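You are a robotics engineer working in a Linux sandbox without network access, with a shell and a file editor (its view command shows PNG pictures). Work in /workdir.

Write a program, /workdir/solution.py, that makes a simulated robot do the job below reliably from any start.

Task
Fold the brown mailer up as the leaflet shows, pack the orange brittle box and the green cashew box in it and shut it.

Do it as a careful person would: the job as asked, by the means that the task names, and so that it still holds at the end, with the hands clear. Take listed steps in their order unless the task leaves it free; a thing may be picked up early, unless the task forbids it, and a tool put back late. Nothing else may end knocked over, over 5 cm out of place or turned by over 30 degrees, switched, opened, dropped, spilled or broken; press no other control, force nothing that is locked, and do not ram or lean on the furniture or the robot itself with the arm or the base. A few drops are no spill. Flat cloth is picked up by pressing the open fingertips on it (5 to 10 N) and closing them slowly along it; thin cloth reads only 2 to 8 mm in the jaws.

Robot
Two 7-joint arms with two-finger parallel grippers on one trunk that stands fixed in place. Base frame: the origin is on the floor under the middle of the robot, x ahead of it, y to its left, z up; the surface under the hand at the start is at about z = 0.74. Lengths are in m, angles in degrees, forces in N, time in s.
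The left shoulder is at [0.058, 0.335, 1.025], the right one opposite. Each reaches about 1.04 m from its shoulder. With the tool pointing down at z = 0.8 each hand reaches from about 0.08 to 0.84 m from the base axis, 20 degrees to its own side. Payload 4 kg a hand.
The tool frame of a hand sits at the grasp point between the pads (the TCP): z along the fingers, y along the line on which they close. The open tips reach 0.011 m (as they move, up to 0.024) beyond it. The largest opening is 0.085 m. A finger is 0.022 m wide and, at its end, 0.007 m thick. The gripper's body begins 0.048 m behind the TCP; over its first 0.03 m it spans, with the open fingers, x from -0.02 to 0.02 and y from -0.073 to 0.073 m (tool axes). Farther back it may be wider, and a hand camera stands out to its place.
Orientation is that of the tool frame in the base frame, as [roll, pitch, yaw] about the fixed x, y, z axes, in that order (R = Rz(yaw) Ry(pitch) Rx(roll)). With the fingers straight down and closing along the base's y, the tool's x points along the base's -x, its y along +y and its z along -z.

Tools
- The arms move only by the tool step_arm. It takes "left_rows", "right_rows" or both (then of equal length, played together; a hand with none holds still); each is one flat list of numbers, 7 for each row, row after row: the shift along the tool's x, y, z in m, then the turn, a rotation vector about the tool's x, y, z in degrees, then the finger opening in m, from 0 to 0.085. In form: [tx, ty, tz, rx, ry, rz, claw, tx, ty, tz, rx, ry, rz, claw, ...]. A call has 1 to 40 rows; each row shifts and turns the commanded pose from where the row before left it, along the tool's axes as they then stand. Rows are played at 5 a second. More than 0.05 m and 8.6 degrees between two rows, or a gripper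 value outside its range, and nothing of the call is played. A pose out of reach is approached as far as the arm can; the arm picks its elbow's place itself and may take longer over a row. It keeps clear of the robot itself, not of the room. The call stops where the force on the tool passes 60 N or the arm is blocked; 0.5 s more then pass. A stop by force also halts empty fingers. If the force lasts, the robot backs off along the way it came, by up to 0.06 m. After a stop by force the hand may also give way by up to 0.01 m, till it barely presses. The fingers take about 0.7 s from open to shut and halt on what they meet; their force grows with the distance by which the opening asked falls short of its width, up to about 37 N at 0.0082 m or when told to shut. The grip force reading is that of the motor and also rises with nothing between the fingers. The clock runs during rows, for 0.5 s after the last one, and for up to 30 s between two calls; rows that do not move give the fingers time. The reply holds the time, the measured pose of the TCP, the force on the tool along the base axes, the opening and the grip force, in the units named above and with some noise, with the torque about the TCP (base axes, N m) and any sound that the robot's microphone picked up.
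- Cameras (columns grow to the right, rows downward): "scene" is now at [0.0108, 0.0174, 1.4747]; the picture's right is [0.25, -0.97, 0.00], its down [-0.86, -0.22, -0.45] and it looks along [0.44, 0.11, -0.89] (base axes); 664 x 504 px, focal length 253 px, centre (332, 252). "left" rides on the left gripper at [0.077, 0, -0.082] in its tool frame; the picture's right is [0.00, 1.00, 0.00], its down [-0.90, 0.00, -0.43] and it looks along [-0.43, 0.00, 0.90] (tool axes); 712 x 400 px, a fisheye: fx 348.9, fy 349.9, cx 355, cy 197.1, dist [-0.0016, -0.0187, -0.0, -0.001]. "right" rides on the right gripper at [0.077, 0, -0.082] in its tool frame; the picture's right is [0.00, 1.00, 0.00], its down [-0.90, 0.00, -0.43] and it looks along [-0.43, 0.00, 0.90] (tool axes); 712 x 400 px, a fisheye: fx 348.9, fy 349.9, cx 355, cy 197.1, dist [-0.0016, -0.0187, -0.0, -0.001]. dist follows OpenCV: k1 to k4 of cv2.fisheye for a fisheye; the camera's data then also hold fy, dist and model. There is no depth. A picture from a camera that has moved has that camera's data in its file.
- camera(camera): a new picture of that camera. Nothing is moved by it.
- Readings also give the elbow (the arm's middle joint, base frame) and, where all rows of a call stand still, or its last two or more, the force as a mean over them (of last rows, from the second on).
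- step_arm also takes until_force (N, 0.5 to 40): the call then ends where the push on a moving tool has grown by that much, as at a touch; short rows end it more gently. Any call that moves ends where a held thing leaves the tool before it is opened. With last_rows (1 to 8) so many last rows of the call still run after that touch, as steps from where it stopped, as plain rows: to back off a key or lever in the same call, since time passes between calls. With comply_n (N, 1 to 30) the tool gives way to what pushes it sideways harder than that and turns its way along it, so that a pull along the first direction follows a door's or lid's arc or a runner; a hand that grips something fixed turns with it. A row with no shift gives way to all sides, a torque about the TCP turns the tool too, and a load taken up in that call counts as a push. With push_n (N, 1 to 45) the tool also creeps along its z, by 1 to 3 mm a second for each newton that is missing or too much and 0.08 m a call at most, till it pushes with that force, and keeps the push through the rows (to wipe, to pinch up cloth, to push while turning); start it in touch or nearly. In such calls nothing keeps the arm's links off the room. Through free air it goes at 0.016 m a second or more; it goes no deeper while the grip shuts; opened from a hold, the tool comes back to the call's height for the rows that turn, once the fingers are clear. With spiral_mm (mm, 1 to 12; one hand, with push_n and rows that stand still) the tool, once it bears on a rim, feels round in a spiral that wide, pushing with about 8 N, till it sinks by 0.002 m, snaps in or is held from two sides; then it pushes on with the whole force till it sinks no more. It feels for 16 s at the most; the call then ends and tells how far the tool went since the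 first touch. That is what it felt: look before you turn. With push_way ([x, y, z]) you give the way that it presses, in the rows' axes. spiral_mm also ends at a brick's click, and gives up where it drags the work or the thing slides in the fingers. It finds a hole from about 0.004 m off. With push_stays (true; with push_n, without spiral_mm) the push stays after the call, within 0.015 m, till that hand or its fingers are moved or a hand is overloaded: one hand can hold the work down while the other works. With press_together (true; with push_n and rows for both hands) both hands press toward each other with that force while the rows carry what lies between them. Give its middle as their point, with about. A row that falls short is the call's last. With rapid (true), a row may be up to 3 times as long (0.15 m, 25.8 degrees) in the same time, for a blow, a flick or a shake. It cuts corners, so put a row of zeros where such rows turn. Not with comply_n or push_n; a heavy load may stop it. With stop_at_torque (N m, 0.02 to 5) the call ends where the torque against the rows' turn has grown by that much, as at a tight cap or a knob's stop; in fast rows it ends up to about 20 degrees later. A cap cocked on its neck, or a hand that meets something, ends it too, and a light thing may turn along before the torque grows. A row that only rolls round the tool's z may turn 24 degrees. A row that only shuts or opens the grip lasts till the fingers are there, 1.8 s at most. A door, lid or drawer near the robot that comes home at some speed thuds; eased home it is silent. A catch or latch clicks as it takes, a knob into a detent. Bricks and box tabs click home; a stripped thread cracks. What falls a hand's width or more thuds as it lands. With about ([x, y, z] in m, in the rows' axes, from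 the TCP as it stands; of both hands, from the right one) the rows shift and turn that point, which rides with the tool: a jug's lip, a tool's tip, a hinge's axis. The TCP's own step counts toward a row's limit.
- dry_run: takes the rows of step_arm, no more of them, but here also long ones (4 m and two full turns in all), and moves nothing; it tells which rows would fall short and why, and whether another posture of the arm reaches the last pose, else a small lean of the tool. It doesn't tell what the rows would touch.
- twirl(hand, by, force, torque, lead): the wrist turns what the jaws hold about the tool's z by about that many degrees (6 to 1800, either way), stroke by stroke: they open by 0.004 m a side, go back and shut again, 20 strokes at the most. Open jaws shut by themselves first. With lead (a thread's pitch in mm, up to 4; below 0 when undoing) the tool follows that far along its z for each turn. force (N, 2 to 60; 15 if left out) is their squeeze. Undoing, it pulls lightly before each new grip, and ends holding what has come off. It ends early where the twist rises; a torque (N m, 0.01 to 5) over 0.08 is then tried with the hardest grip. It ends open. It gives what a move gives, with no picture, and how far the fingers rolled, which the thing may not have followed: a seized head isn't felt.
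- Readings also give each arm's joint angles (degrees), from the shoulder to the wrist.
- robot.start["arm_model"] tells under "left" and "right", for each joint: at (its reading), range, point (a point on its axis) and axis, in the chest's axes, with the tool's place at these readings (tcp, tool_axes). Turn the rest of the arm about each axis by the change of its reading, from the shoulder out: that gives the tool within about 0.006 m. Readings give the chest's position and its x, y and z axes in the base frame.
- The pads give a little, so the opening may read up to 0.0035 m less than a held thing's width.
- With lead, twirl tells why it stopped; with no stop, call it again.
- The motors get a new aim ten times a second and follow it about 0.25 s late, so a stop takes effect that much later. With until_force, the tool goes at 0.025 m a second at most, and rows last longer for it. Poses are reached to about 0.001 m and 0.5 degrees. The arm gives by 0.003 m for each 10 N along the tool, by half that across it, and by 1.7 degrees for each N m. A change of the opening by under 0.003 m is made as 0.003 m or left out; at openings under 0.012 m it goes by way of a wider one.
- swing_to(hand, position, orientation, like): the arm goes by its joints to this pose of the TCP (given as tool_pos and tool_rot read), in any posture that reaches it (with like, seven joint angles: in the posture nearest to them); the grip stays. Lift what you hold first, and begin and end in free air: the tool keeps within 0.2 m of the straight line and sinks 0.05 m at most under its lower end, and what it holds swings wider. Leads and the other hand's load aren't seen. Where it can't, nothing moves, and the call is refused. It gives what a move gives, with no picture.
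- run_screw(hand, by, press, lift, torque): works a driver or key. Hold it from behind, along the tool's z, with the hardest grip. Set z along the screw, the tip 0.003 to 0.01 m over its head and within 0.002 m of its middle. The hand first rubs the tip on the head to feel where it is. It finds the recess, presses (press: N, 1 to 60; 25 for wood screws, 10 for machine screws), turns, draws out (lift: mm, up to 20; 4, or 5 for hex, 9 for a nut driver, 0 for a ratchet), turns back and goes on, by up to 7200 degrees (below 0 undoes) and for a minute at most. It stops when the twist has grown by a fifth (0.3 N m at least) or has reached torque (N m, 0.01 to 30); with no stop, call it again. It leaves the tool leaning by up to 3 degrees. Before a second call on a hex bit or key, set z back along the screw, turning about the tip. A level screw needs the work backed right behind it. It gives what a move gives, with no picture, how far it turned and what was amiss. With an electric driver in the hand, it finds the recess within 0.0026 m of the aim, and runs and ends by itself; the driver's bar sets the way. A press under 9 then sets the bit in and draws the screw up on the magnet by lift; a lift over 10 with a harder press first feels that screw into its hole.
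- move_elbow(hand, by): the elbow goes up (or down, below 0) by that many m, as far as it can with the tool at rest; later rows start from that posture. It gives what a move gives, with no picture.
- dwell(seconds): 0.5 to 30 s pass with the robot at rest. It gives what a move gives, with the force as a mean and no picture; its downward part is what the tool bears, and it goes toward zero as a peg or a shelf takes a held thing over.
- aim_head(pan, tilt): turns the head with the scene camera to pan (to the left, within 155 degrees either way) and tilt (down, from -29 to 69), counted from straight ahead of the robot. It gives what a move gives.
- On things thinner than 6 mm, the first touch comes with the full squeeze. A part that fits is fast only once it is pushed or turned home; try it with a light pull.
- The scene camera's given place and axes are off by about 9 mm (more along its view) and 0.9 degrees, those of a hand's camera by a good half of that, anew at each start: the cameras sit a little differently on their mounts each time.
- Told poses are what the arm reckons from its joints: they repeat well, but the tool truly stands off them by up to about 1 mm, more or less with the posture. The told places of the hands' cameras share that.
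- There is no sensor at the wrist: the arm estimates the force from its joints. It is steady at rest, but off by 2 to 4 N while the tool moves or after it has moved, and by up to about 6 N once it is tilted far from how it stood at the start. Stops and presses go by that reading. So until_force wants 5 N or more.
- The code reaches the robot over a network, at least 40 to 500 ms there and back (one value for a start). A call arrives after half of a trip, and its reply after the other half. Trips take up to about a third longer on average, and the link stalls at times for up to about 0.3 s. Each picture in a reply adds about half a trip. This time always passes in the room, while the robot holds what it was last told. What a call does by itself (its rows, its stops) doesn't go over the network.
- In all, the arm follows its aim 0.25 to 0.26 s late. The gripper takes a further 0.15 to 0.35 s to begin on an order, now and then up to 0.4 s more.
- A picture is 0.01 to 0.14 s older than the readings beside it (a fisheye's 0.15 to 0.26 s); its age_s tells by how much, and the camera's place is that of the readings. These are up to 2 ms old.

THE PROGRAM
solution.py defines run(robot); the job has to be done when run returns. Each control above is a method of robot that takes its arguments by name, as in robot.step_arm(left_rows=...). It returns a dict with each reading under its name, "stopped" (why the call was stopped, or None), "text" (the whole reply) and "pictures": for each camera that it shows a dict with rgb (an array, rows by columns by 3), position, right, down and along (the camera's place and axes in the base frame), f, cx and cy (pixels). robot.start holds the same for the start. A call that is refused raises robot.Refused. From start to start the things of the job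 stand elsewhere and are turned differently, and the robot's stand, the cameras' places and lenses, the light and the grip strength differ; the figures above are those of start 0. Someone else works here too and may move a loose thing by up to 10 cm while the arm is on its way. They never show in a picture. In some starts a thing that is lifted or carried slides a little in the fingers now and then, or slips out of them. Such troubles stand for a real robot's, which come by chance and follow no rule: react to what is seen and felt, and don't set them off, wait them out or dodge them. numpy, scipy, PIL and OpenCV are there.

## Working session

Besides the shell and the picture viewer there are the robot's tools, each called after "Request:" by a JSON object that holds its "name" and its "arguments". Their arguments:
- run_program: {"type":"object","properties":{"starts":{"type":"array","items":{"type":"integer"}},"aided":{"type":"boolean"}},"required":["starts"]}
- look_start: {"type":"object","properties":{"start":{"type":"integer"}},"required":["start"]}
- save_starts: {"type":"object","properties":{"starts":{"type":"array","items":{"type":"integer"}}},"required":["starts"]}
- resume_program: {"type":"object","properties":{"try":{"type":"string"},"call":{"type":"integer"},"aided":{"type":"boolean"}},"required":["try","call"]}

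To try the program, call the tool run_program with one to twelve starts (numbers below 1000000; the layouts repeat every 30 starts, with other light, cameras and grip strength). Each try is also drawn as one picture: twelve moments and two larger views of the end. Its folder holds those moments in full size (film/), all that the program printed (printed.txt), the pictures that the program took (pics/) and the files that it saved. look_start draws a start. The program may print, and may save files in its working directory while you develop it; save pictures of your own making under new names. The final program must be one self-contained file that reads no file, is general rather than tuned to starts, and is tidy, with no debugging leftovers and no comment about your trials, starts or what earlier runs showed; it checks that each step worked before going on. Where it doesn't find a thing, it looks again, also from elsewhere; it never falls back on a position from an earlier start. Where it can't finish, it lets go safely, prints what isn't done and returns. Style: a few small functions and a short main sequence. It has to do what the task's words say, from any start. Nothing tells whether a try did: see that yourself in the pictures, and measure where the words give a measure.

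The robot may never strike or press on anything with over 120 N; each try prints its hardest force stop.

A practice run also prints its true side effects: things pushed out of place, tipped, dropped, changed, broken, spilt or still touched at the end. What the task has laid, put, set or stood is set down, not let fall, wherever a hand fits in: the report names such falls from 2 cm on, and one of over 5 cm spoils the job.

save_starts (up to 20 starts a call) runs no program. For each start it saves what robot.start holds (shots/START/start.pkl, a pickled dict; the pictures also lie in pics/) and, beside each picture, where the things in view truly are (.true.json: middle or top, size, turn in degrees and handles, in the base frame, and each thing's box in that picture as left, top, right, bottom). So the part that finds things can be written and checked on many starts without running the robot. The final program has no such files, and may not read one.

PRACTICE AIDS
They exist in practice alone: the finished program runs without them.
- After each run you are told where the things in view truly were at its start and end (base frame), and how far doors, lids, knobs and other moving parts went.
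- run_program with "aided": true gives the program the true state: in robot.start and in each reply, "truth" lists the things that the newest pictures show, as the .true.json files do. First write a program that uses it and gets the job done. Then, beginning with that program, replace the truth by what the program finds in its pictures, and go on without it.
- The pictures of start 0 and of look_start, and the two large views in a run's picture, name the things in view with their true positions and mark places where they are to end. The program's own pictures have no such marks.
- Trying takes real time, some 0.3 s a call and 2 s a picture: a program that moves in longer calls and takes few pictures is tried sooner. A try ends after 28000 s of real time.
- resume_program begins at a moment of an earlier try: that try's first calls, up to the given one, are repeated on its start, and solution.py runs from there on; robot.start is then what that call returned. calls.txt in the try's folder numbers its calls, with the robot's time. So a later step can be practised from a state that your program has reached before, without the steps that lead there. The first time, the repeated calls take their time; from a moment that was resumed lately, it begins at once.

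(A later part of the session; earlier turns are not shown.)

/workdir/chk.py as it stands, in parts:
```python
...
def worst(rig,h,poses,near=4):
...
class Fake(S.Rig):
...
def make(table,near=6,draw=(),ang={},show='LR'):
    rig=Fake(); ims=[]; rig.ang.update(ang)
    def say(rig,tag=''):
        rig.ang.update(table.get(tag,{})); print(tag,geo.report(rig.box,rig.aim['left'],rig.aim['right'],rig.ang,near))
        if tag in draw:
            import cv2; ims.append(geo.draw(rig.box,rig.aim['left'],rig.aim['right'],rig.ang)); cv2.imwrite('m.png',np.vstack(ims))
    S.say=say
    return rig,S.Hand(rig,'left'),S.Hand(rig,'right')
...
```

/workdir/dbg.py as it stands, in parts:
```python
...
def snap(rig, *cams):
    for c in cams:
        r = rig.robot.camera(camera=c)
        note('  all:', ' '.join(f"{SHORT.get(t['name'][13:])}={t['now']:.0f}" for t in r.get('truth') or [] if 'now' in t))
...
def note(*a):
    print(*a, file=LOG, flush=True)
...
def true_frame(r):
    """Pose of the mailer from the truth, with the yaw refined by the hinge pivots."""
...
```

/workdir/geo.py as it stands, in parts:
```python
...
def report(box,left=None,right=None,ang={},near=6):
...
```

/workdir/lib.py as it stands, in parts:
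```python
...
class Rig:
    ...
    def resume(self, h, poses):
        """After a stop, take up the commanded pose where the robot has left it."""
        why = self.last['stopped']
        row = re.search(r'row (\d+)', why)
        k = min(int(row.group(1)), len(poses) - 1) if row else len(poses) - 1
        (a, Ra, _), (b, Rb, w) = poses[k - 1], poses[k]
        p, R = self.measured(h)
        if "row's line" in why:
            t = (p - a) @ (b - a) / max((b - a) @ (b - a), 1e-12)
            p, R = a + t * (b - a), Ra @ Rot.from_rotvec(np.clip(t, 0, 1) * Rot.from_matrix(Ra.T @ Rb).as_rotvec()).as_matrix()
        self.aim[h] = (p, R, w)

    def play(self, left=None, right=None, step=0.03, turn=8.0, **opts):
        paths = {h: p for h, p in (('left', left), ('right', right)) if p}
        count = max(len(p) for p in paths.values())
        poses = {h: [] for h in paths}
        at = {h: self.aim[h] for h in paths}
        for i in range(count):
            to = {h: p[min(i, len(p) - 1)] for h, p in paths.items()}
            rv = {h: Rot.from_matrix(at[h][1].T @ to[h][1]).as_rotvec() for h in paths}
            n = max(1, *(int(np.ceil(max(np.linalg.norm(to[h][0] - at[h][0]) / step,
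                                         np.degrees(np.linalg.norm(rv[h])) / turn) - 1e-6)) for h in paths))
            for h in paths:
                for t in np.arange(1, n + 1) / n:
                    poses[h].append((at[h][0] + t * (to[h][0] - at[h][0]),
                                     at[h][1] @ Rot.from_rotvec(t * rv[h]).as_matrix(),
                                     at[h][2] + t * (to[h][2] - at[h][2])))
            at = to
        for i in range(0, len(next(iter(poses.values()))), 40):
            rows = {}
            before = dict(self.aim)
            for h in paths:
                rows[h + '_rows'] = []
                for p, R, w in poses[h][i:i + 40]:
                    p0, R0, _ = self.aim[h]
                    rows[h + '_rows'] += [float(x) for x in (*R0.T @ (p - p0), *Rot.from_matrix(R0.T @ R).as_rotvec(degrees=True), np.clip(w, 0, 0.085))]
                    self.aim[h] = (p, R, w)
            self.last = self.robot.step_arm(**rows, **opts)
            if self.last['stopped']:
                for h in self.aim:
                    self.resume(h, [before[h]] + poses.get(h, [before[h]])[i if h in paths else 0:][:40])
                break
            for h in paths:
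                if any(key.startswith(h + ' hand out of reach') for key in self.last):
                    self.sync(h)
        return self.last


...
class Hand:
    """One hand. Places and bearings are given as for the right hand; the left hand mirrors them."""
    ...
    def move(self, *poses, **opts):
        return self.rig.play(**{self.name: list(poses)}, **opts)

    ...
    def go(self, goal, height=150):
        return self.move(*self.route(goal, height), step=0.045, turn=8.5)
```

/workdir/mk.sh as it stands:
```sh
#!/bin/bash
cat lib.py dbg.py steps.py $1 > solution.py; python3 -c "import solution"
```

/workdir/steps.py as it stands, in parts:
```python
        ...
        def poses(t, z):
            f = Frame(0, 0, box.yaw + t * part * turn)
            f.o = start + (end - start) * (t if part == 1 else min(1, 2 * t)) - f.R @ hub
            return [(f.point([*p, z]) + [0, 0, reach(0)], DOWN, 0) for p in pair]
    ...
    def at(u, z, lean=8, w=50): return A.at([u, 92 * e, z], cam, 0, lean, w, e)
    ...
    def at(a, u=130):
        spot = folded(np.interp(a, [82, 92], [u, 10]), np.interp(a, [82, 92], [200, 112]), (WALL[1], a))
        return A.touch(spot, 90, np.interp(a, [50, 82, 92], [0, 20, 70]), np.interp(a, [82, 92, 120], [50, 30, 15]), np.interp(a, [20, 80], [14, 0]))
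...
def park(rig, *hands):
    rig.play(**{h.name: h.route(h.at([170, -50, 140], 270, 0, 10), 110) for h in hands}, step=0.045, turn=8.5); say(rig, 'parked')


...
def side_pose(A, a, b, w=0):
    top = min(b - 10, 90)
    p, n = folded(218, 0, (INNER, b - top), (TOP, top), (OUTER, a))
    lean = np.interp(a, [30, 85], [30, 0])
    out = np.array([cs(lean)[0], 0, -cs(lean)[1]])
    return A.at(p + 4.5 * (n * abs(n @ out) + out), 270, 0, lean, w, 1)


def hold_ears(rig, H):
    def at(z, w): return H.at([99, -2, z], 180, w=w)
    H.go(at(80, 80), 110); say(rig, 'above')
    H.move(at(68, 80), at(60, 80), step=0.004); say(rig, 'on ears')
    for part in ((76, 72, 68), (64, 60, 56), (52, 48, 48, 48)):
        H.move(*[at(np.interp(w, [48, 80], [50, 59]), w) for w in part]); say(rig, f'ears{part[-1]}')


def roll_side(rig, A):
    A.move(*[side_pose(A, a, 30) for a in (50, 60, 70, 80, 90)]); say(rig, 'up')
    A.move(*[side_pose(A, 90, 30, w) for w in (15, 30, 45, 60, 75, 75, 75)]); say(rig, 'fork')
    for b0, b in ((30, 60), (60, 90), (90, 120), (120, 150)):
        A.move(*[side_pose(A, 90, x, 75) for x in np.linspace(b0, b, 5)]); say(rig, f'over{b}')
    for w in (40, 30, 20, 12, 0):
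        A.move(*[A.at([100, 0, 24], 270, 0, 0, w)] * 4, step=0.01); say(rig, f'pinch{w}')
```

```bash
cd /workdir && cat > c.py <<'E'
from chk import *
import re
rig,L,R=make({},ang=dict(B=88,F=88,lbe=88,lfe=88,rbe=90,rfe=90,ro=90,ri=90,rt=90))
for rz,rv in ((30,0),(30,6),(40,6)):
  for cam,to,lean,v in ((270,0,52,-40),(270,0,60,-38),(270,-20,60,-36),(270,-35,60,-34),(250,-20,60,-36),(200,-20,60,-36),(20,-20,60,-36),(270,0,66,-38)):
    s=geo.report(rig.box,L.at([-104,v,74],cam,to,lean),R.at([100,rv,rz],w=10),rig.ang,8)
    print(rz,rv,cam,to,lean,v,re.sub(r' r\w+/(pad|fol)\w -?[\d.]+','',re.sub('R:.*\|','|',s)))
E
python3 c.py 2>/dev/null
```

```text
30 0 270 0 52 -40  L: | hands 1 (L link, R body)
30 0 270 0 60 -38  L: | hands 2 (L link, R body)
30 0 270 -20 60 -36  L: F/link -1.3 | hands 4 (L link, R cam)
30 0 270 -35 60 -34  L: F/link 2.7 | hands 0 (L link, R cam)
30 0 250 -20 60 -36  L: F/link -0.9 | hands 7 (L padN, R link)
30 0 200 -20 60 -36  L: F/folP 6.3 | hands 1 (L link, R link)
30 0 20 -20 60 -36  L: F/folN 6.3 | hands 1 (L link, R link)
30 0 270 0 66 -38  L: | hands 6 (L link, R body)
30 6 270 0 52 -40  L: | hands 1 (L link, R body)
30 6 270 0 60 -38  L: | hands 4 (L link, R body)
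30 6 270 -20 60 -36  L: F/link -1.3 | hands 4 (L link, R cam)
30 6 270 -35 60 -34  L: F/link 2.7 | hands 1 (L link, R cam)
30 6 250 -20 60 -36  L: F/link -0.9 | hands 5 (L link, R cam)
30 6 200 -20 60 -36  L: F/folP 6.3 | hands 1 (L link, R link)
30 6 20 -20 60 -36  L: F/folN 6.3 | hands 1 (L link, R link)
30 6 270 0 66 -38  L: | hands 9 (L link, R body)
40 6 270 0 52 -40  L: | hands 1 (L link, R body)
40 6 270 0 60 -38  L: | hands 6 (L link, R body)
40 6 270 -20 60 -36  L: F/link -1.3 | hands 6 (L link, R cam)
40 6 270 -35 60 -34  L: F/link 2.7 | hands 1 (L link, R cam)
40 6 250 -20 60 -36  L: F/link -0.9 | hands 8 (L link, R cam)
40 6 200 -20 60 -36  L: F/folP 6.3 | hands 1 (L link, R link)
40 6 20 -20 60 -36  L: F/folN 6.3 | hands 1 (L link, R link)
40 6 270 0 66 -38  L: | hands 10 (L link, R link)
```

```bash
cd /workdir && cat > e8.py <<'E'

def locate(rig):
    if not any(t['name'] == 'brown mailer' for t in rig.last['truth']): note('no truth')
    rig.box = true_frame(rig.last)
    return rig.box

def seat(rig, A, H):
    A.move(*[A.at([76, 0, 26], w=w, side=1) for w in (65, 55, 45, 37, 31, 31, 31)]); say(rig, 'outer')
    A.move(*[A.at([106, 0, 24], w=w, side=-1) for w in (26, 22, 18, 14, 14, 14)]); say(rig, 'inner')
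    def at(z, w=14): return A.at([100, 30, z], 270, 270, 33, w)
    A.move(at(30)); say(rig, 'leant')
    for z in (24, 20, 16, 12, 8):
        A.move(at(z), at(z), step=0.002); say(rig, f'press{z}')
    A.move(*[at(8, 0)] * 5); say(rig, 'tight')
    snap(rig, 'right')
    A.move(*[at(8, w) for w in (20, 40, 60, 75, 75, 75)]); say(rig, 'open')
    A.move(at(90, 75)); say(rig, 'up')

def run(robot):
    rig = Rig(robot); L, R = Hand(rig, 'left'), Hand(rig, 'right')
    locate(rig); seat(rig, R, L)
    L.move(L.at([99, -10, 90], 180, w=48)); say(rig, 'free')
    snap(rig, 'right')
    park(rig, L, R); snap(rig, 'scene')
E
./mk.sh e8.py && cat > c.py <<'E'
from chk import *
import re
rig,L,R=make({},ang=dict(B=88,F=88,lbe=88,lfe=88,rbe=90,rfe=90,ro=90,ri=90,rt=90),draw=('press16',),near=8)
S.snap=lambda *a:0
rig.aim['left']=L.at([96,-2, 60], 180,w=48); rig.aim['right']=R.at([100,0,23])
S.seat(rig,R,L)
E
python3 c.py | ./flt | sed -E -e 's/L:.*R:/R:/' >/dev/null; python3 c.py | sed -E -e 's/L:.*R:/R:/' -e 's/ r\w+\/(pad|fol)\w -?[0-9.]+//g'
```

```text
outer  R: | hands 42 (L cam, R wrist)
inner  R: | hands 49 (L cam, R wrist)
   WRIST right 0.275
leant  R: ro/link 3.7 rt/link 4.7 ri/link 3.4 | hands 58 (L cam, R link)
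   WRIST right 0.274
press24  R: rfe/link 7.1 ro/link 3.5 rt/link 4.6 ri/link 3.2 | hands 61 (L cam, R wrist)
   WRIST right 0.274
press20  R: rfe/link 7.0 ro/link 3.4 rt/link 4.4 ri/link 3.1 | hands 62 (L cam, R wrist)
   WRIST right 0.274
press16  R: base/padP 7.3 rfe/link 6.8 ro/body 2.7 rt/body 1.4 ri/body 2.7 | hands 63 (L cam, R wrist)
   WRIST right 0.274
press12  R: base/padP 3.3 base/folP 6.9 rbe/link 7.2 rfe/body 3.6 ro/body -0.0 rt/body -0.9 ri/body 0.2 table/padP 6.0 | hands 64 (L cam, R wrist)
   WRIST right 0.274
press8  R: base/padP -0.7 base/folP 2.9 rbe/link 7.1 rfe/body 0.7 ro/body -0.0 rt/body -0.4 ri/body 0.2 table/padP 2.0 table/folN 5.6 | hands 65 (L cam, R wrist)
   WRIST right 0.274
tight  R: base/padP -0.7 base/folP 2.9 rbe/link 0.2 ro/link -1.2 rt/link -0.4 ri/link -1.3 table/padP 2.0 table/folN 5.6 | hands 65 (L cam, R wrist)
   WRIST right 0.274
open  R: base/padP -0.7 base/folP 2.9 rfe/body -1.3 ro/body -0.1 rt/body -1.1 ri/body 0.3 table/padN 2.0 table/folN 5.6 | hands 65 (L cam, R wrist)
up  R: | hands 24 (L cam, R link)
```

Request:
{"name": "resume_program", "arguments": {"try": "runs/035_start2", "call": 110, "aided": true}}

```text
start 2: the program ran to its end; ended at 313 s after 16 calls; force stops 0; side effects: none; picture: runs/036_start2/film.png
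truly, at the start (base frame, m): brown mailer middle [0.482, -0.13, 0.741], turned -85.0 degrees; orange brittle box middle [0.53, 0.176, 0.749], turned -7.0 degrees; brown mailer inside top [0.486, -0.13, 0.743], turned -85.0 degrees; green cashew box middle [0.421, 0.306, 0.75], turned -1.0 degrees; brown mailer right outer wall middle [0.494, -0.264, 0.741], turned to 0.0 degrees (shut 90.0, open 0.0); brown mailer right wall top middle [0.497, -0.299, 0.741], turned to 0.0 degrees (shut 90.0, open 0.0); brown mailer right front ear middle [0.402, -0.265, 0.741], turned to -0.0 degrees (shut 90.0, open 0.0); brown mailer right back ear middle [0.585, -0.248, 0.741], turned to 0.0 degrees (shut 90.0, open 0.0); brown mailer right inner wall middle [0.5, -0.333, 0.741], turned to 0.0 degrees (shut 90.0, open 0.0); brown mailer front wall middle [0.389, -0.139, 0.741], turned to 0.0 degrees (shut 90.0, open 0.0); brown mailer back wall middle [0.574, -0.121, 0.741], turned to -0.0 degrees (shut 90.0, open 0.0); leaflet middle [0.728, 0.278, 0.873], turned -92.0 degrees; brown mailer right lid wing middle [0.677, -0.228, 0.741], turned to 0.0 degrees (shut 90.0, open 0.0); brown mailer left inner wall middle [0.463, 0.073, 0.741], turned to 0.0 degrees (shut 90.0, open 0.0); brown mailer lid middle [0.665, -0.113, 0.741], turned to -0.0 degrees (shut 90.0, open 0.0); brown mailer left wall top middle [0.466, 0.039, 0.741], turned to 0.0 degrees (shut 90.0, open 0.0)
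truly, at the end (base frame, m): brown mailer middle [0.516, -0.225, 0.741], turned -85.0 degrees; orange brittle box middle [0.53, 0.176, 0.749], turned -7.0 degrees; brown mailer inside top [0.52, -0.225, 0.743], turned -85.0 degrees; green cashew box middle [0.421, 0.306, 0.75], turned -1.0 degrees; brown mailer right wall top middle [0.529, -0.367, 0.795], turned to 41.4 degrees (shut 90.0, open 0.0); brown mailer right inner wall middle [0.526, -0.336, 0.805], turned to 73.5 degrees (shut 90.0, open 0.0); brown mailer right front ear middle [0.486, -0.329, 0.776], turned to 89.4 degrees (shut 90.0, open 0.0); brown mailer left front ear middle [0.466, -0.123, 0.776], turned to 77.5 degrees (shut 90.0, open 0.0); brown mailer right outer wall middle [0.527, -0.348, 0.766], turned to 51.9 degrees (shut 90.0, open 0.0); brown mailer left lid wing middle [0.589, -0.103, 0.863], turned to 0.0 degrees (shut 90.0, open 0.0); brown mailer left wall top middle [0.5, -0.056, 0.742], turned to 0.3 degrees (shut 90.0, open 0.0); brown mailer left inner wall middle [0.497, -0.022, 0.743], turned to -0.0 degrees (shut 90.0, open 0.0); brown mailer right lid wing middle [0.61, -0.333, 0.863], turned to 1.1 degrees (shut 90.0, open 0.0); brown mailer left outer wall middle [0.503, -0.091, 0.742], turned to 0.8 degrees (shut 90.0, open 0.0); brown mailer left back ear middle [0.546, -0.12, 0.776], turned to 86.7 degrees (shut 90.0, open 0.0); brown mailer right back ear middle [0.565, -0.323, 0.776], turned to 86.2 degrees (shut 90.0, open 0.0)
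truly, parts that move: brown mailer right outer wall turns from 90 (shut) to 0 (open) degrees: 0 at the start, -0.1 to 90.5 on the way, 51.9 at the end; brown mailer right wall top turns from 90 (shut) to 0 (open) degrees: 0 at the start, 0 to 84.4 on the way, 41.4 at the end; brown mailer right front ear turns from 90 (shut) to 0 (open) degrees: -0 at the start, -0 to 90.1 on the way, 89.4 at the end; brown mailer right back ear turns from 90 (shut) to 0 (open) degrees: 0 at the start, 0 to 90.1 on the way, 86.2 at the end; brown mailer right inner wall turns from 90 (shut) to 0 (open) degrees: 0 at the start, 0 to 132.5 on the way, 73.5 at the end; brown mailer front wall turns from 90 (shut) to 0 (open) degrees: 0 at the start, 0 to 92.2 on the way, 91.7 at the end; brown mailer back wall turns from 90 (shut) to 0 (open) degrees: -0 at the start, -0 to 84.1 on the way, 83.9 at the end; brown mailer right lid wing turns from 90 (shut) to 0 (open) degrees: 0 at the start, 0 to 1.2 on the way, 1.1 at the end
```

```bash
cd /workdir && ./lg 1 260
```

```text
[outer] L-96,-3,58 w48 f-0,-0,12 R92,-0,26 w31 f-2,-0,1 | M3,1,1 y-1 F=92 lbe=87 lfe=91 rbe=90 rfe=90 ri=132 ro=90 rt=17
[inner] L-96,-3,58 w48 f-0,-1,12 R99,-0,25 w16 f-1,2,2 | M3,1,1 y-1 ri=126 rt=44
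[leant] L-96,-3,55 w48 f0,-2,8 R100,30,31 w15 f-1,-1,-2 | M3,17,1 y3 lfe=85 rt=46
[press24] L-98,-3,54 w48 f-0,-0,5 R101,29,23 w10 f1,0,-3 | M2,19,2 y1 ri=124 rt=53
[press20] L-98,-2,54 w48 f1,2,3 R99,29,21 w15 f-3,-0,-2 STOP row 2 (right hand): the held thing left the tool; the commanded pose is now the measured one | M3,19,1 y1 rt=49
[press16] L-98,-2,54 w48 f1,2,4 R100,30,17 w14 f-3,0,-1 | M3,19,1 y1 rt=50
[press12] L-98,-3,54 w48 f1,2,3 R100,30,15 w14 f-2,-2,6 | M3,19,1 y1 B=84 ri=122
[press8] L-98,-3,54 w48 f1,2,3 R100,30,14 w15 f-1,-3,14 | M3,19,1 y1 lfe=84 rt=53
[tight] L-98,-3,54 w48 f1,2,4 R102,30,14 w10 f3,-2,14 | M3,19,1 y1 rt=58
  all: ro=90 ri=121 rfe=90 rt=58 rbe=90 lfe=84 lbe=87 lo=0 lt=0 lw=0 F=91 rw=1
[open] L-98,-3,55 w48 f2,2,4 R100,26,19 w75 f2,-12,25 | M3,20,1 y2 ri=74 rt=84
[up] L-98,-3,54 w48 f1,2,3 R100,30,90 w75 f-0,-0,-2 | M5,21,1 y2 lfe=79 rbe=86 ro=52 rt=41
[free] L-98,-11,89 w46 f0,2,-0 R100,30,90 w75 f0,-1,-3 | M5,21,1 y2 lfe=78
  all: ri=74 rt=41 lfe=78 rfe=89 rbe=86 ro=52 rw=1 lbe=87 lw=0 lo=1 lt=0 LID=0
[parked] L-170,-51,139 f-1,1,1 R170,-50,140 f0,1,-1 | M5,21,1 y2
  all: rt=41 ri=74 rfe=89 lfe=78 ro=52 lw=0 lt=0 li=-0 rw=1 lo=1 lbe=87 rbe=86
```

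```bash
cd /workdir
cat > e8.py <<'E'

def locate(rig):
    if not any(t['name'] == 'brown mailer' for t in rig.last['truth']): note('no truth')
    rig.box = true_frame(rig.last)
    return rig.box

def seat(rig, A, H):
    def at(z, w, u=106, side=-1): return A.at([u, 30, z], 270, 270, 33, w, side)
    A.move(at(28, 75, 74, 1)); say(rig, 'leant')
    A.move(*[at(26, w, 75, 1) for w in (65, 55, 45, 37, 31, 31, 31)]); say(rig, 'outer')
    A.move(*[at(22, w) for w in (26, 22, 18, 18, 18)]); say(rig, 'inner')
    for z, w in ((16, 18), (12, 18), (12, 15), (8, 15), (4, 15), (0, 15), (0, 12), (0, 0)):
        A.move(*[at(z, w)] * 4, step=0.002); say(rig, f'press{z},{w}'); note('   ', rig.box.R.T @ rig.last['right_moment'], rig.last['right_grasp_force'])
    snap(rig, 'right')
    A.move(at(18, 0), step=0.004); say(rig, 'eased')
    A.move(*[at(24, w, 100, 0) for w in (20, 40, 60, 75, 75, 75)]); say(rig, 'open')
    A.move(at(90, 75, 100, 0)); say(rig, 'up')

def run(robot):
    rig = Rig(robot); L, R = Hand(rig, 'left'), Hand(rig, 'right')
    locate(rig); seat(rig, R, L)
    L.move(L.at([99, -10, 90], 180, w=48)); say(rig, 'free')
    snap(rig, 'right')
    park(rig, L, R); snap(rig, 'scene')
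E
./mk.sh e8.py
```

```text
(no output)
```

Request:
{"name": "resume_program", "arguments": {"try": "runs/035_start2", "call": 110, "aided": true}}

```text
start 2: the program ran to its end; ended at 318 s after 19 calls; force stops 0; side effects: none; picture: runs/037_start2/film.png
truly, at the start (base frame, m): brown mailer middle [0.482, -0.13, 0.741], turned -85.0 degrees; orange brittle box middle [0.53, 0.176, 0.749], turned -7.0 degrees; brown mailer inside top [0.486, -0.13, 0.743], turned -85.0 degrees; green cashew box middle [0.421, 0.306, 0.75], turned -1.0 degrees; brown mailer right outer wall middle [0.494, -0.264, 0.741], turned to 0.0 degrees (shut 90.0, open 0.0); brown mailer right wall top middle [0.497, -0.299, 0.741], turned to 0.0 degrees (shut 90.0, open 0.0); brown mailer right front ear middle [0.402, -0.265, 0.741], turned to -0.0 degrees (shut 90.0, open 0.0); brown mailer right back ear middle [0.585, -0.248, 0.741], turned to 0.0 degrees (shut 90.0, open 0.0); brown mailer right inner wall middle [0.5, -0.333, 0.741], turned to 0.0 degrees (shut 90.0, open 0.0); brown mailer front wall middle [0.389, -0.139, 0.741], turned to 0.0 degrees (shut 90.0, open 0.0); brown mailer back wall middle [0.574, -0.121, 0.741], turned to -0.0 degrees (shut 90.0, open 0.0); leaflet middle [0.728, 0.278, 0.873], turned -92.0 degrees; brown mailer right lid wing middle [0.677, -0.228, 0.741], turned to 0.0 degrees (shut 90.0, open 0.0); brown mailer left inner wall middle [0.463, 0.073, 0.741], turned to 0.0 degrees (shut 90.0, open 0.0); brown mailer lid middle [0.665, -0.113, 0.741], turned to -0.0 degrees (shut 90.0, open 0.0); brown mailer left wall top middle [0.466, 0.039, 0.741], turned to 0.0 degrees (shut 90.0, open 0.0)
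truly, at the end (base frame, m): brown mailer middle [0.497, -0.23, 0.741], turned -87.0 degrees; orange brittle box middle [0.53, 0.176, 0.749], turned -7.0 degrees; brown mailer inside top [0.501, -0.23, 0.743], turned -87.0 degrees; green cashew box middle [0.421, 0.306, 0.75], turned -1.0 degrees; brown mailer right inner wall middle [0.503, -0.342, 0.806], turned to 76.4 degrees (shut 90.0, open 0.0); brown mailer right wall top middle [0.505, -0.372, 0.795], turned to 35.8 degrees (shut 90.0, open 0.0); brown mailer right front ear middle [0.463, -0.332, 0.776], turned to 89.4 degrees (shut 90.0, open 0.0); brown mailer left front ear middle [0.452, -0.127, 0.776], turned to 79.2 degrees (shut 90.0, open 0.0); brown mailer right lid wing middle [0.587, -0.341, 0.863], turned to 1.1 degrees (shut 90.0, open 0.0); brown mailer right outer wall middle [0.504, -0.352, 0.766], turned to 51.8 degrees (shut 90.0, open 0.0); brown mailer left lid wing middle [0.575, -0.11, 0.863], turned to 0.0 degrees (shut 90.0, open 0.0); brown mailer left wall top middle [0.488, -0.06, 0.742], turned to 0.3 degrees (shut 90.0, open 0.0); brown mailer left inner wall middle [0.487, -0.026, 0.743], turned to -0.0 degrees (shut 90.0, open 0.0); brown mailer right back ear middle [0.542, -0.329, 0.776], turned to 85.9 degrees (shut 90.0, open 0.0); brown mailer left outer wall middle [0.49, -0.095, 0.742], turned to 0.8 degrees (shut 90.0, open 0.0); brown mailer left back ear middle [0.532, -0.126, 0.776], turned to 85.5 degrees (shut 90.0, open 0.0)
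truly, parts that move: brown mailer right outer wall turns from 90 (shut) to 0 (open) degrees: 0 at the start, 0 to 90.4 on the way, 51.8 at the end; brown mailer right wall top turns from 90 (shut) to 0 (open) degrees: 0 at the start, 0 to 65.7 on the way, 35.8 at the end; brown mailer right front ear turns from 90 (shut) to 0 (open) degrees: -0 at the start, -0 to 90 on the way, 89.4 at the end; brown mailer right back ear turns from 90 (shut) to 0 (open) degrees: 0 at the start, 0 to 85.9 on the way, 85.9 at the end; brown mailer right inner wall turns from 90 (shut) to 0 (open) degrees: 0 at the start, 0 to 134.1 on the way, 76.4 at the end; brown mailer front wall turns from 90 (shut) to 0 (open) degrees: 0 at the start, 0 to 91.6 on the way, 80.9 at the end; brown mailer back wall turns from 90 (shut) to 0 (open) degrees: -0 at the start, -0 to 83.9 on the way, 79.4 at the end; brown mailer right lid wing turns from 90 (shut) to 0 (open) degrees: 0 at the start, 0 to 1.1 on the way, 1.1 at the end
```

```bash
cd /workdir && ./lg 1 260
```

```text
[leant] L-96,-2,58 w48 f-0,-0,12 R111,30,29 w76 f-3,-1,-0 | M1,2,1 y1 B=83 F=92 lbe=88 lfe=92 rfe=90 ri=134 ro=90 rt=16
[outer] L-96,-2,58 w48 f-0,-0,13 R91,30,26 w31 f-2,1,-3 | M2,3,1 y0 ri=132 rt=21
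[inner] L-96,-2,59 w47 f-0,2,3 R97,30,22 w19 f-2,-1,-2 STOP row 5 (right hand): the held thing left the tool; the commanded pose is now the measured one | M2,3,1 y0 ri=125 rt=43
[press16,18] L-96,-2,59 w47 f-0,2,4 R97,30,17 w18 f-0,1,0 | M3,3,1 y1 rt=45
    [-0.17076684 -0.01177655  0.12      ] 1.6
[press12,18] L-96,-2,59 w47 f-0,2,4 R97,30,16 w18 f-0,-0,5 | M3,3,1 y1
    [-0.18123756 -0.02128254  0.15      ] 2.0
[press12,15] L-96,-2,59 w47 f-0,2,4 R98,30,15 w16 f-0,1,5 | M3,3,1 y1 rt=47
    [-0.32025113 -0.20479065  0.17      ] 5.5
[press8,15] L-96,-3,59 w47 f-0,3,4 R98,30,15 w16 f1,-0,13 | M3,3,1 y1
    [-0.46201762 -0.23799101  0.13      ] 4.6
[press4,15] L-96,-3,59 w47 f0,3,4 R98,30,15 w16 f1,-1,19 | M3,3,1 y1 ri=123 rt=50
    [-0.6537259  -0.26877954  0.16      ] 4.0
[press0,15] L-96,-3,59 w47 f-0,3,3 R98,30,14 w16 f3,-4,29 | M3,3,1 y1 ri=121 rt=52
    [-0.94435306 -0.27476773  0.19      ] 4.5
[press0,12] L-96,-3,59 w47 f-0,2,4 R101,30,13 w12 f1,-5,28 | M3,3,1 y1 ri=113 rt=64
    [-0.81030438 -0.40138113 -0.09      ] 4.2
[press0,0] L-96,-3,59 w47 f0,3,3 R102,30,13 w10 f-7,-2,27 | M3,3,1 y1
    [-0.8745758  -0.48838219  0.03      ] 27.7
  all: ro=90 ri=114 rt=66 rfe=90 lfe=91 lbe=87 lo=0 lw=0 lt=0 rw=1 B=83 F=91
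[eased] L-96,-3,60 w47 f-0,2,5 R107,30,16 w10 f-2,-3,-5 | M8,3,3 y1 tilt1 lbe=87 lfe=84
[open] L-96,-3,59 w47 f-0,1,4 R101,31,24 w76 f1,0,-1 | M2,4,1 y1 B=82 lfe=91 ri=96 ro=89 rt=47
[up] L-96,-3,59 w47 f-1,1,4 R100,29,90 w76 f-1,-1,-2 | M9,2,1 y0 lfe=81 ri=76 ro=52 rt=36
[free] L-99,-11,89 w49 f-1,2,1 R100,29,90 w76 f-1,-1,-2 | M9,2,1 y0 B=79 lfe=79
  all: ri=76 rw=1 rt=36 lfe=79 ro=52 rfe=89 lbe=86 lw=0 lo=1 LID=0 B=79 lt=0
[parked] L-169,-51,139 f1,3,0 R170,-50,140 f-1,1,-1 | M9,2,1 y0 F=81
  all: ri=76 rt=36 rfe=89 lfe=79 rw=1 ro=52 lw=0 lt=0 li=-0 rbe=86 lo=1 lbe=86
```

```bash
cd /workdir && python3 - <<'E'
s=open('lib.py').read()
old=s[s.index("            if self.last['stopped']:\n                for h in self.aim:"):s.index("            for h in paths:\n                if any(key")]
new='''            why = self.last['stopped']
            if why:
                for h in self.aim:
                    self.resume(h, [before[h]] + poses.get(h, [before[h]])[i if h in paths else 0:][:40])
                if 'left the tool' in why and again:
                    done = i + int(re.search(r'row (\\d+)', why).group(1)) - 1
                    rest = {h: poses[h][done:] if h in paths else [before[h]] for h in self.aim}
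                    note('   (again)')
                    return self.play(**rest, step=step, turn=turn, again=again - 1, **opts)
                break
'''
s=s.replace(old,new).replace("turn=8.0, **opts):","turn=8.0, again=3, **opts):")
open('lib.py','w').write(s)
s=open('steps.py').read()
a=s.index('def hold_ears'); 
s=s[:a]+'''def hold_ears(rig, H):
    def at(z, w): return H.at([100, 0, z], 180, w=w)
    H.go(at(80, 85), 110); say(rig, 'above')
    H.move(at(68, 85), at(59, 85), step=0.004); say(rig, 'on ears')
    for part in ((81, 77, 73), (69, 65, 61), (57, 53, 53, 53)):
        H.move(*[at(np.interp(w, [53, 85], [49, 58]), w) for w in part]); say(rig, f'ears{part[-1]}')


def roll_side(rig, A):
    A.move(*[side_pose(A, a, 30) for a in (50, 60, 70, 80, 90)]); say(rig, 'up')
    A.move(*[side_pose(A, 90, 30, w) for w in (15, 30, 45, 60, 75, 75, 75)]); say(rig, 'fork')
    A.move(*[side_pose(A, 90, x, 75) for x in np.linspace(30, 135, 15)]); say(rig, f'over')
    def at(u, z, w, side=0): return A.at([u, 30, z], 270, 270, 33, w, side)
    A.move(at(66, 33, 75, 1)); say(rig, 'leant')
    A.move(*[at(u, 27, w, 1) for u, w in ((70, 65), (74, 55), (74, 45), (74, 37), (74, 32), (74, 32))]); say(rig, 'outer')
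    A.move(*[at(106, 22, w, -1) for w in (26, 22, 18, 14, 10, 0, 0)]); say(rig, 'inner')
    A.move(at(100, 10, 0), step=0.004); say(rig, 'palm')
    A.move(*[at(100, 8, w) for w in (20, 26, 26, 26, 26)]); say(rig, 'loose')
    for u, z in ((98, 4), (96, 0), (94, -2)):
        A.move(*[at(u, z, 26)] * 3, step=0.002); say(rig, f'press{u}')
    for w in (20, 16, 12, 0):
        A.move(*[at(100, -2, w)] * 4); say(rig, f'close{w}')
    A.move(at(100, 18, 0), step=0.004); say(rig, 'eased')
    A.move(*[at(100, 24, w) for w in (20, 40, 60, 75, 75, 75)]); say(rig, 'open')
    A.move(at(100, 90, 75)); say(rig, 'up')
'''
open('steps.py','w').write(s)
E
cat > e7.py <<'E'

def locate(rig):
    if not any(t['name'] == 'brown mailer' for t in rig.last['truth']): note('no truth')
    rig.box = true_frame(rig.last)
    return rig.box

def run(robot):
    rig = Rig(robot); L, R = Hand(rig, 'left'), Hand(rig, 'right')
    locate(rig)
    hold_ears(rig, L); roll_side(rig, R)
    L.move(L.at([99, -10, 90], 180, w=53)); say(rig, 'free')
    park(rig, L, R); snap(rig, 'scene')
E
./mk.sh e7.py; sed -n '14,20p' runs/035_start2/calls.txt >/dev/null; grep -n "" runs/035_start2/log.txt | head -13 | cut -c1-40
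```

```text
1:[hold] L-23,1,3 f-6,-1,23 R170,-52,140
2:[edge] L-23,1,3 f-5,-1,23 R210,1,4 w51
3:[side20] L-23,1,3 f-5,-1,23 R206,1,26 
4:[side30] L-23,1,3 f-5,-1,23 R201,0,36 
5:[side40] L-23,1,3 f-5,-1,23 R193,0,46 
6:[side55] L-23,1,3 f-5,-1,23 R179,1,57 
7:[behind] L-23,1,3 f-5,-1,23 R255,-0,7 
8:[up20] L-22,1,3 f-5,-1,23 R208,0,52 f0
9:[up50] L-22,1,3 f-4,-1,23 R168,-0,96 f
10:[up90] L-22,1,3 f-4,-0,22 R93,-1,113 
11:[back] L-22,1,3 f-5,-1,24 R191,-1,76 
12:[above] L-99,-2,80 w80 f-0,2,2 R190,0
13:[on ears] L-98,-1,66 w81 f1,1,9 R190,
```

Request:
{"name": "resume_program", "arguments": {"try": "runs/035_start2", "call": 99, "aided": true}}

```text
start 2: the program ran to its end; ended at 317 s after 27 calls; force stops 0; side effects: none; picture: runs/038_start2/film.png
truly, at the start (base frame, m): brown mailer middle [0.482, -0.13, 0.741], turned -85.0 degrees; orange brittle box middle [0.53, 0.176, 0.749], turned -7.0 degrees; brown mailer inside top [0.486, -0.13, 0.743], turned -85.0 degrees; green cashew box middle [0.421, 0.306, 0.75], turned -1.0 degrees; brown mailer right outer wall middle [0.494, -0.264, 0.741], turned to 0.0 degrees (shut 90.0, open 0.0); brown mailer right wall top middle [0.497, -0.299, 0.741], turned to 0.0 degrees (shut 90.0, open 0.0); brown mailer right front ear middle [0.402, -0.265, 0.741], turned to -0.0 degrees (shut 90.0, open 0.0); brown mailer right back ear middle [0.585, -0.248, 0.741], turned to 0.0 degrees (shut 90.0, open 0.0); brown mailer right inner wall middle [0.5, -0.333, 0.741], turned to 0.0 degrees (shut 90.0, open 0.0); brown mailer front wall middle [0.389, -0.139, 0.741], turned to 0.0 degrees (shut 90.0, open 0.0); brown mailer back wall middle [0.574, -0.121, 0.741], turned to -0.0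 degrees (shut 90.0, open 0.0); leaflet middle [0.728, 0.278, 0.873], turned -92.0 degrees; brown mailer right lid wing middle [0.677, -0.228, 0.741], turned to 0.0 degrees (shut 90.0, open 0.0); brown mailer left inner wall middle [0.463, 0.073, 0.741], turned to 0.0 degrees (shut 90.0, open 0.0); brown mailer lid middle [0.665, -0.113, 0.741], turned to -0.0 degrees (shut 90.0, open 0.0); brown mailer left wall top middle [0.466, 0.039, 0.741], turned to 0.0 degrees (shut 90.0, open 0.0)
truly, at the end (base frame, m): brown mailer middle [0.498, -0.23, 0.741], turned -87.0 degrees; orange brittle box middle [0.53, 0.176, 0.749], turned -7.0 degrees; brown mailer inside top [0.502, -0.23, 0.743], turned -87.0 degrees; green cashew box middle [0.421, 0.306, 0.75], turned -1.0 degrees; brown mailer right wall top middle [0.506, -0.372, 0.794], turned to 39.6 degrees (shut 90.0, open 0.0); brown mailer right inner wall middle [0.504, -0.342, 0.805], turned to 75.5 degrees (shut 90.0, open 0.0); brown mailer right front ear middle [0.465, -0.333, 0.776], turned to 89.0 degrees (shut 90.0, open 0.0); brown mailer left front ear middle [0.452, -0.127, 0.776], turned to 76.9 degrees (shut 90.0, open 0.0); brown mailer right outer wall middle [0.505, -0.353, 0.766], turned to 51.5 degrees (shut 90.0, open 0.0); brown mailer right lid wing middle [0.59, -0.34, 0.863], turned to 1.1 degrees (shut 90.0, open 0.0); brown mailer left lid wing middle [0.577, -0.11, 0.863], turned to -0.4 degrees (shut 90.0, open 0.0); brown mailer left wall top middle [0.488, -0.061, 0.742], turned to 0.3 degrees (shut 90.0, open 0.0); brown mailer left inner wall middle [0.486, -0.026, 0.743], turned to -0.0 degrees (shut 90.0, open 0.0); brown mailer right back ear middle [0.544, -0.328, 0.776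], turned to 88.2 degrees (shut 90.0, open 0.0); brown mailer left back ear middle [0.533, -0.122, 0.776], turned to 76.3 degrees (shut 90.0, open 0.0); brown mailer left outer wall middle [0.49, -0.095, 0.742], turned to 0.6 degrees (shut 90.0, open 0.0)
truly, parts that move: brown mailer right outer wall turns from 90 (shut) to 0 (open) degrees: 0 at the start, -0.1 to 90.5 on the way, 51.5 at the end; brown mailer right wall top turns from 90 (shut) to 0 (open) degrees: 0 at the start, 0 to 71.8 on the way, 39.6 at the end; brown mailer right front ear turns from 90 (shut) to 0 (open) degrees: -0 at the start, -0 to 90 on the way, 89 at the end; brown mailer right back ear turns from 90 (shut) to 0 (open) degrees: 0 at the start, 0 to 90 on the way, 88.2 at the end; brown mailer right inner wall turns from 90 (shut) to 0 (open) degrees: 0 at the start, 0 to 136.8 on the way, 75.5 at the end; brown mailer front wall turns from 90 (shut) to 0 (open) degrees: 0 at the start, 0 to 92.2 on the way, 91.6 at the end; brown mailer back wall turns from 90 (shut) to 0 (open) degrees: -0 at the start, -0 to 89.4 on the way, 79.1 at the end; brown mailer right lid wing turns from 90 (shut) to 0 (open) degrees: 0 at the start, 0 to 1.2 on the way, 1.1 at the end
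```

```bash
cd /workdir && ./lg 1 260
```

```text
[above] L-100,1,81 w85 f-0,1,1 R190,0,75 f-2,0,-2 | M0,0,1 y0 F=75 lbe=87 lfe=89 rbe=88 rfe=89 ri=21 ro=38 rt=4
[on ears] L-98,2,66 w87 f0,1,9 R190,0,76 f-2,0,-2 | M0,0,1 y0 B=73 F=78
[ears73] L-99,1,60 w75 f0,1,7 R190,0,76 f-2,0,-2 | M0,0,1 y0 B=83 F=89
[ears61] L-98,-0,58 w61 f-1,0,9 R190,0,76 f-2,0,-2 | M0,0,1 y0 B=86 F=92
[ears53] L-98,-1,58 w54 f-1,-1,14 R190,-0,76 f-2,0,-2 | M0,0,1 y0
[up] L-98,-1,58 w54 f-1,-1,13 R88,-0,113 f1,1,1 | M0,0,1 y0 ri=30 ro=86 rt=8
[fork] L-98,-1,58 w54 f-1,-1,13 R125,-0,113 w75 f-1,1,-1 | M0,0,1 y0
[over] L-98,-1,58 w54 f-1,-2,14 R103,0,36 w75 f-2,1,2 | M0,0,1 y0 lfe=91 rbe=90 ri=118 ro=90 rt=17
[leant] L-97,-1,58 w54 f-1,-1,13 R103,30,33 w75 f-1,0,-1 | M0,1,1 y0 ri=128 rt=13
[outer] L-97,-1,57 w54 f-0,-1,11 R90,30,27 w33 f-1,-1,-2 | M2,2,1 y0 ri=137
[inner] L-97,2,57 w55 f1,0,9 R103,30,22 w9 f-5,1,-1 | M4,2,1 y0 lbe=84 lfe=88 ri=123 rt=56
[palm] L-97,1,57 w55 f1,1,9 R103,30,22 w9 f6,-5,23 | M4,2,1 y0 ri=121 rt=58
[loose] L-98,1,56 w55 f-1,-1,9 R100,28,14 w26 f3,-6,13 | M4,2,1 y0 B=89 ri=104 rt=65
[press98] L-98,1,56 w55 f-1,-1,9 R100,29,13 w26 f7,-8,21 | M4,2,1 y0 ri=102 rt=66
[press96] L-98,1,56 w55 f-1,-0,8 R100,28,13 w26 f10,-9,28 | M4,2,1 y0 ri=100 rt=68
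[press94] L-98,1,56 w55 f-1,-1,8 R99,29,13 w26 f14,-9,32 | M3,2,1 y0
[close20] L-98,1,56 w55 f-1,-0,8 R100,29,12 w20 f5,-8,31 | M3,2,1 y0 rt=70
[close16] L-98,1,56 w55 f-1,-0,8 R100,29,12 w16 f5,-7,31 | M3,2,1 y0
[close12] L-98,0,56 w55 f-1,-1,8 R100,29,12 w15 f6,-8,31 | M3,2,1 y0 ri=103
[close0] L-98,0,56 w55 f-1,-0,8 R103,30,12 w10 f5,-6,32 | M3,2,1 y0 ri=110
[eased] L-98,1,56 w55 f-1,-0,9 R102,30,15 w10 f2,3,-6 | M3,2,3 y0 tilt1 lbe=86
[open] L-97,1,55 w55 f0,1,8 R99,30,25 w75 f-1,-1,-1 | M3,2,1 y0 ri=95 ro=86 rt=47
[up] L-98,1,54 w55 f-0,1,7 R99,30,91 w75 f-1,-0,-2 | M9,3,5 y0 tilt2 LID=-2 lbe=79 lfe=82 lo=2 rbe=88 ri=76 ro=52 rt=40
   (again)
[free] L-99,-10,90 w52 f0,2,1 R100,30,90 w75 f-1,-0,-2 | M9,3,1 y0 B=79 lbe=76 lfe=77
[parked] L-170,-50,140 f1,2,0 R170,-50,140 f-0,0,-2 | M9,3,1 y0
  all: rt=40 ri=76 rfe=89 lfe=77 ro=52 rw=1 lw=-0 lt=0 li=-0 rbe=88 lbe=76 lo=1
```

```bash
cd /workdir && cat cam.py && ls runs/*/pics/*right.png runs/*/pics/*left.png | tail -30
```

```text
import json,cv2,numpy as np
def load(path):
    c=json.load(open(path.replace('.png','.json'))); c['rgb']=cv2.imread(path)[:,:,::-1].copy(); return c
def project(c,P):
    P=np.asarray(P,float); d=P-np.array(c['position'])
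    x,y,z=d@np.array(c['right']),d@np.array(c['down']),d@np.array(c['along'])
    if c.get('model')=='fisheye':
        r=np.hypot(x,y)+1e-12; t=np.arctan2(r,z); k=c['dist']
        td=t*(1+k[0]*t**2+k[1]*t**4+k[2]*t**6+k[3]*t**8)
        return np.stack([c['cx']+c['f']*td*x/r,c['cy']+c['fy']*td*y/r],-1)
    return np.stack([c['cx']+c['f']*x/z,c['cy']+c['f']*y/z],-1)
def plane(c,o,u,v,ur,vr,res):
    U,V=np.meshgrid(np.arange(ur[0],ur[1],res),np.arange(vr[1],vr[0],-res))
    P=np.array(o)+U[...,None]*np.array(u)+V[...,None]*np.array(v)
    m=project(c,P).astype(np.float32)
    return cv2.remap(c['rgb'],m[...,0],m[...,1],cv2.INTER_CUBIC)
runs/019_start32/pics/000_right.png
runs/019_start62/pics/000_left.png
runs/019_start62/pics/000_right.png
runs/020_start2/pics/000_left.png
runs/020_start2/pics/000_right.png
runs/021_start2/pics/000_left.png
runs/021_start2/pics/000_right.png
runs/022_start2/pics/000_left.png
runs/022_start2/pics/000_right.png
runs/023_start2/pics/000_left.png
runs/023_start2/pics/000_right.png
runs/024_start2/pics/000_left.png
runs/024_start2/pics/000_right.png
runs/025_start2/pics/000_left.png
runs/025_start2/pics/000_right.png
runs/026_start2/pics/000_left.png
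runs/026_start2/pics/000_right.png
runs/027_start2/pics/000_left.png
runs/027_start2/pics/000_right.png
runs/028_start2/pics/000_left.png
runs/028_start2/pics/000_right.png
runs/029_start2/pics/000_left.png
runs/029_start2/pics/000_right.png
runs/031_start2/pics/000_left.png
runs/031_start2/pics/000_right.png
runs/035_start2/pics/148_right.png
runs/036_start2/pics/153_right.png
runs/036_start2/pics/158_right.png
runs/037_start2/pics/156_right.png
runs/037_start2/pics/161_right.png
```

```bash
cd /workdir
grep -n "" runs/038_start2/calls.txt | sed -n '100,128p' | cut -d: -f2 | tr '\n' ';'
cat > e9.py <<'E'

def locate(rig):
    if not any(t['name'] == 'brown mailer' for t in rig.last['truth']): note('no truth')
    rig.box = true_frame(rig.last)
    return rig.box

def run(robot):
    rig = Rig(robot); L, R = Hand(rig, 'left'), Hand(rig, 'right')
    rig.aim['right'] = rig.aim['right'][:2] + (0,)
    locate(rig); say(rig, 'start')
    L.move(L.at([99, -10, 90], 180, w=53)); say(rig, 'free')
    L.move(L.at([60, -20, 110], 180, w=85), L.at([-20, -10, 60], 180, 0, 50, w=85)); say(rig, 'look'); snap(rig, 'left')
    L.move(L.at([60, -20, 110], 180, w=85), L.at([70, -20, 110], 180, w=85), L.at([65, -18, 25], 180, 0, 0, w=40)); say(rig, 'look'); snap(rig, 'left')
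    L.move(L.at([70, -20, 110], 180, w=85), L.at([250, -20, 110], 180, w=85), L.at([270, -20, 10], 180, w=85)); say(rig, 'look'); snap(rig, 'left')
E
./mk.sh e9.py; cat > c.py <<'E'
from chk import *
rig,L,R=make({},ang=dict(B=88,F=88,lbe=88,lfe=88,rbe=90,rfe=90,ro=90,ri=110,rt=70),near=8)
rig.aim['left']=L.at([99,-10, 90], 180,w=48); rig.aim['right']=R.at([100,30,12],270,270,33)
for p in ([L.at([60, -20, 110], 180, w=85), L.at([-20, -10, 60], 180, 0, 50, w=85)],[L.at([60, -20, 110], 180, w=85), L.at([20, -10, 30], 180, 0, 50, w=40)],[L.at([70, -20, 110], 180, w=85), L.at([65, -18, 25], 180, 0, 0, w=40)]):
    print(worst(rig,'left',p,8))
E
python3 c.py
```

```text
100 261.2 s step_arm;101 263.0 s step_arm;102 270.4 s step_arm;103 272.9 s step_arm;104 279.2 s step_arm;105 281.0 s step_arm;106 283.0 s step_arm;107 286.6 s step_arm;108 288.5 s step_arm;109 290.3 s step_arm;110 292.8 s step_arm;111 294.2 s step_arm;112 296.1 s step_arm;113 297.7 s step_arm;114 299.3 s step_arm;115 300.7 s step_arm;116 302.1 s step_arm;117 304.1 s step_arm;118 305.9 s step_arm;119 307.4 s step_arm;120 309.0 s step_arm;121 310.8 s step_arm;122 312.1 s step_arm;123 313.1 s step_arm;124 313.9 s step_arm;125 317.1 s step_arm;126 317.2 s camera;LID/folN@1:1 F/folP@1:-0
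F/link@1:-1 lw/link@1:4 LID/link@1:5
F/folP@1:2
```

```bash
cd /workdir && python3 - <<'E'
s=open('e9.py').read()
s=s.replace("L.move(L.at([60, -20, 110], 180, w=85), L.at([-20, -10, 60], 180, 0, 50, w=85))","L.move(L.at([60, -15, 100], 180, w=53), L.at([20, -12, 70], 180, 0, 50, w=53), L.at([10, -12, 25], 180, 0, 55, w=53))")
s=s.replace("L.move(L.at([60, -20, 110], 180, w=85), L.at([70, -20, 110], 180, w=85), L.at([65, -18, 25], 180, 0, 0, w=40))","L.move(L.at([20, -12, 70], 180, 0, 50, w=53), L.at([70, -15, 100], 180, w=20), L.at([75, -12, 12], 180, 0, 0, w=0))")
s=s.replace("L.at([70, -20, 110], 180, w=85), L.at([250, -20, 110], 180, w=85), L.at([270, -20, 10], 180, w=85)","L.at([70, -20, 110], 180), L.at([250, -20, 110], 180), L.at([270, -20, 10], 180)")
open('e9.py','w').write(s)
E
./mk.sh e9.py
```

```text
(no output)
```

Request:
{"name": "resume_program", "arguments": {"try": "runs/038_start2", "call": 119, "aided": true}}

```text
start 2: the program ran to its end; ended at 319 s after 7 calls; force stops 0; side effects: order box right side is still touched; order box right roll is still touched; order box right inner is still touched; picture: runs/039_start2/film.png
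truly, at the start (base frame, m): brown mailer middle [0.482, -0.13, 0.741], turned -85.0 degrees; orange brittle box middle [0.53, 0.176, 0.749], turned -7.0 degrees; brown mailer inside top [0.486, -0.13, 0.743], turned -85.0 degrees; green cashew box middle [0.421, 0.306, 0.75], turned -1.0 degrees; brown mailer right outer wall middle [0.494, -0.264, 0.741], turned to 0.0 degrees (shut 90.0, open 0.0); brown mailer right wall top middle [0.497, -0.299, 0.741], turned to 0.0 degrees (shut 90.0, open 0.0); brown mailer right front ear middle [0.402, -0.265, 0.741], turned to -0.0 degrees (shut 90.0, open 0.0); brown mailer right back ear middle [0.585, -0.248, 0.741], turned to 0.0 degrees (shut 90.0, open 0.0); brown mailer right inner wall middle [0.5, -0.333, 0.741], turned to 0.0 degrees (shut 90.0, open 0.0); brown mailer front wall middle [0.389, -0.139, 0.741], turned to 0.0 degrees (shut 90.0, open 0.0); brown mailer back wall middle [0.574, -0.121, 0.741], turned to -0.0 degrees (shut 90.0, open 0.0); leaflet middle [0.728, 0.278, 0.873], turned -92.0 degrees; brown mailer right lid wing middle [0.677, -0.228, 0.741], turned to 0.0 degrees (shut 90.0, open 0.0); brown mailer left inner wall middle [0.463, 0.073, 0.741], turned to 0.0 degrees (shut 90.0, open 0.0); brown mailer lid middle [0.665, -0.113, 0.741], turned to -0.0 degrees (shut 90.0, open 0.0); brown mailer left wall top middle [0.466, 0.039, 0.741], turned to 0.0 degrees (shut 90.0, open 0.0)
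truly, at the end (base frame, m): brown mailer middle [0.497, -0.223, 0.741], turned -86.0 degrees; orange brittle box middle [0.53, 0.176, 0.749], turned -7.0 degrees; brown mailer inside top [0.501, -0.223, 0.743], turned -86.0 degrees; green cashew box middle [0.421, 0.306, 0.75], turned -1.0 degrees; brown mailer right outer wall middle [0.503, -0.326, 0.773], turned to 90.0 degrees (shut 90.0, open 0.0); brown mailer right inner wall middle [0.503, -0.32, 0.776], turned to 110.0 degrees (shut 90.0, open 0.0); brown mailer right wall top middle [0.503, -0.323, 0.806], turned to 70.1 degrees (shut 90.0, open 0.0); brown mailer right front ear middle [0.47, -0.325, 0.771], turned to 89.6 degrees (shut 90.0, open 0.0); brown mailer left inner wall middle [0.484, -0.019, 0.742], turned to -0.0 degrees (shut 90.0, open 0.0); brown mailer left wall top middle [0.486, -0.054, 0.742], turned to 0.3 degrees (shut 90.0, open 0.0); brown mailer right lid wing middle [0.568, -0.334, 0.865], turned to 1.1 degrees (shut 90.0, open 0.0); brown mailer back wall middle [0.559, -0.219, 0.773], turned to 89.2 degrees (shut 90.0, open 0.0); brown mailer front wall middle [0.436, -0.227, 0.773], turned to 91.3 degrees (shut 90.0, open 0.0); brown mailer left outer wall middle [0.488, -0.088, 0.742], turned to 0.1 degrees (shut 90.0, open 0.0); brown mailer lid middle [0.561, -0.219, 0.864], turned to -1.5 degrees (shut 90.0, open 0.0); brown mailer left front ear middle [0.457, -0.124, 0.771], turned to 86.0 degrees (shut 90.0, open 0.0)
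truly, parts that move: brown mailer right outer wall turns from 90 (shut) to 0 (open) degrees: 0 at the start, 0 to 90.5 on the way, 90 at the end; brown mailer right wall top turns from 90 (shut) to 0 (open) degrees: 0 at the start, 0 to 71.8 on the way, 70.1 at the end; brown mailer right front ear turns from 90 (shut) to 0 (open) degrees: -0 at the start, -0 to 90 on the way, 89.6 at the end; brown mailer right back ear turns from 90 (shut) to 0 (open) degrees: 0 at the start, 0 to 90 on the way, 89.6 at the end; brown mailer right inner wall turns from 90 (shut) to 0 (open) degrees: 0 at the start, 0 to 136.8 on the way, 110 at the end; brown mailer front wall turns from 90 (shut) to 0 (open) degrees: 0 at the start, 0 to 92.2 on the way, 91.3 at the end; brown mailer back wall turns from 90 (shut) to 0 (open) degrees: -0 at the start, -0 to 89.3 on the way, 89.2 at the end; brown mailer right lid wing turns from 90 (shut) to 0 (open) degrees: 0 at the start, 0 to 1.2 on the way, 1.1 at the end
```

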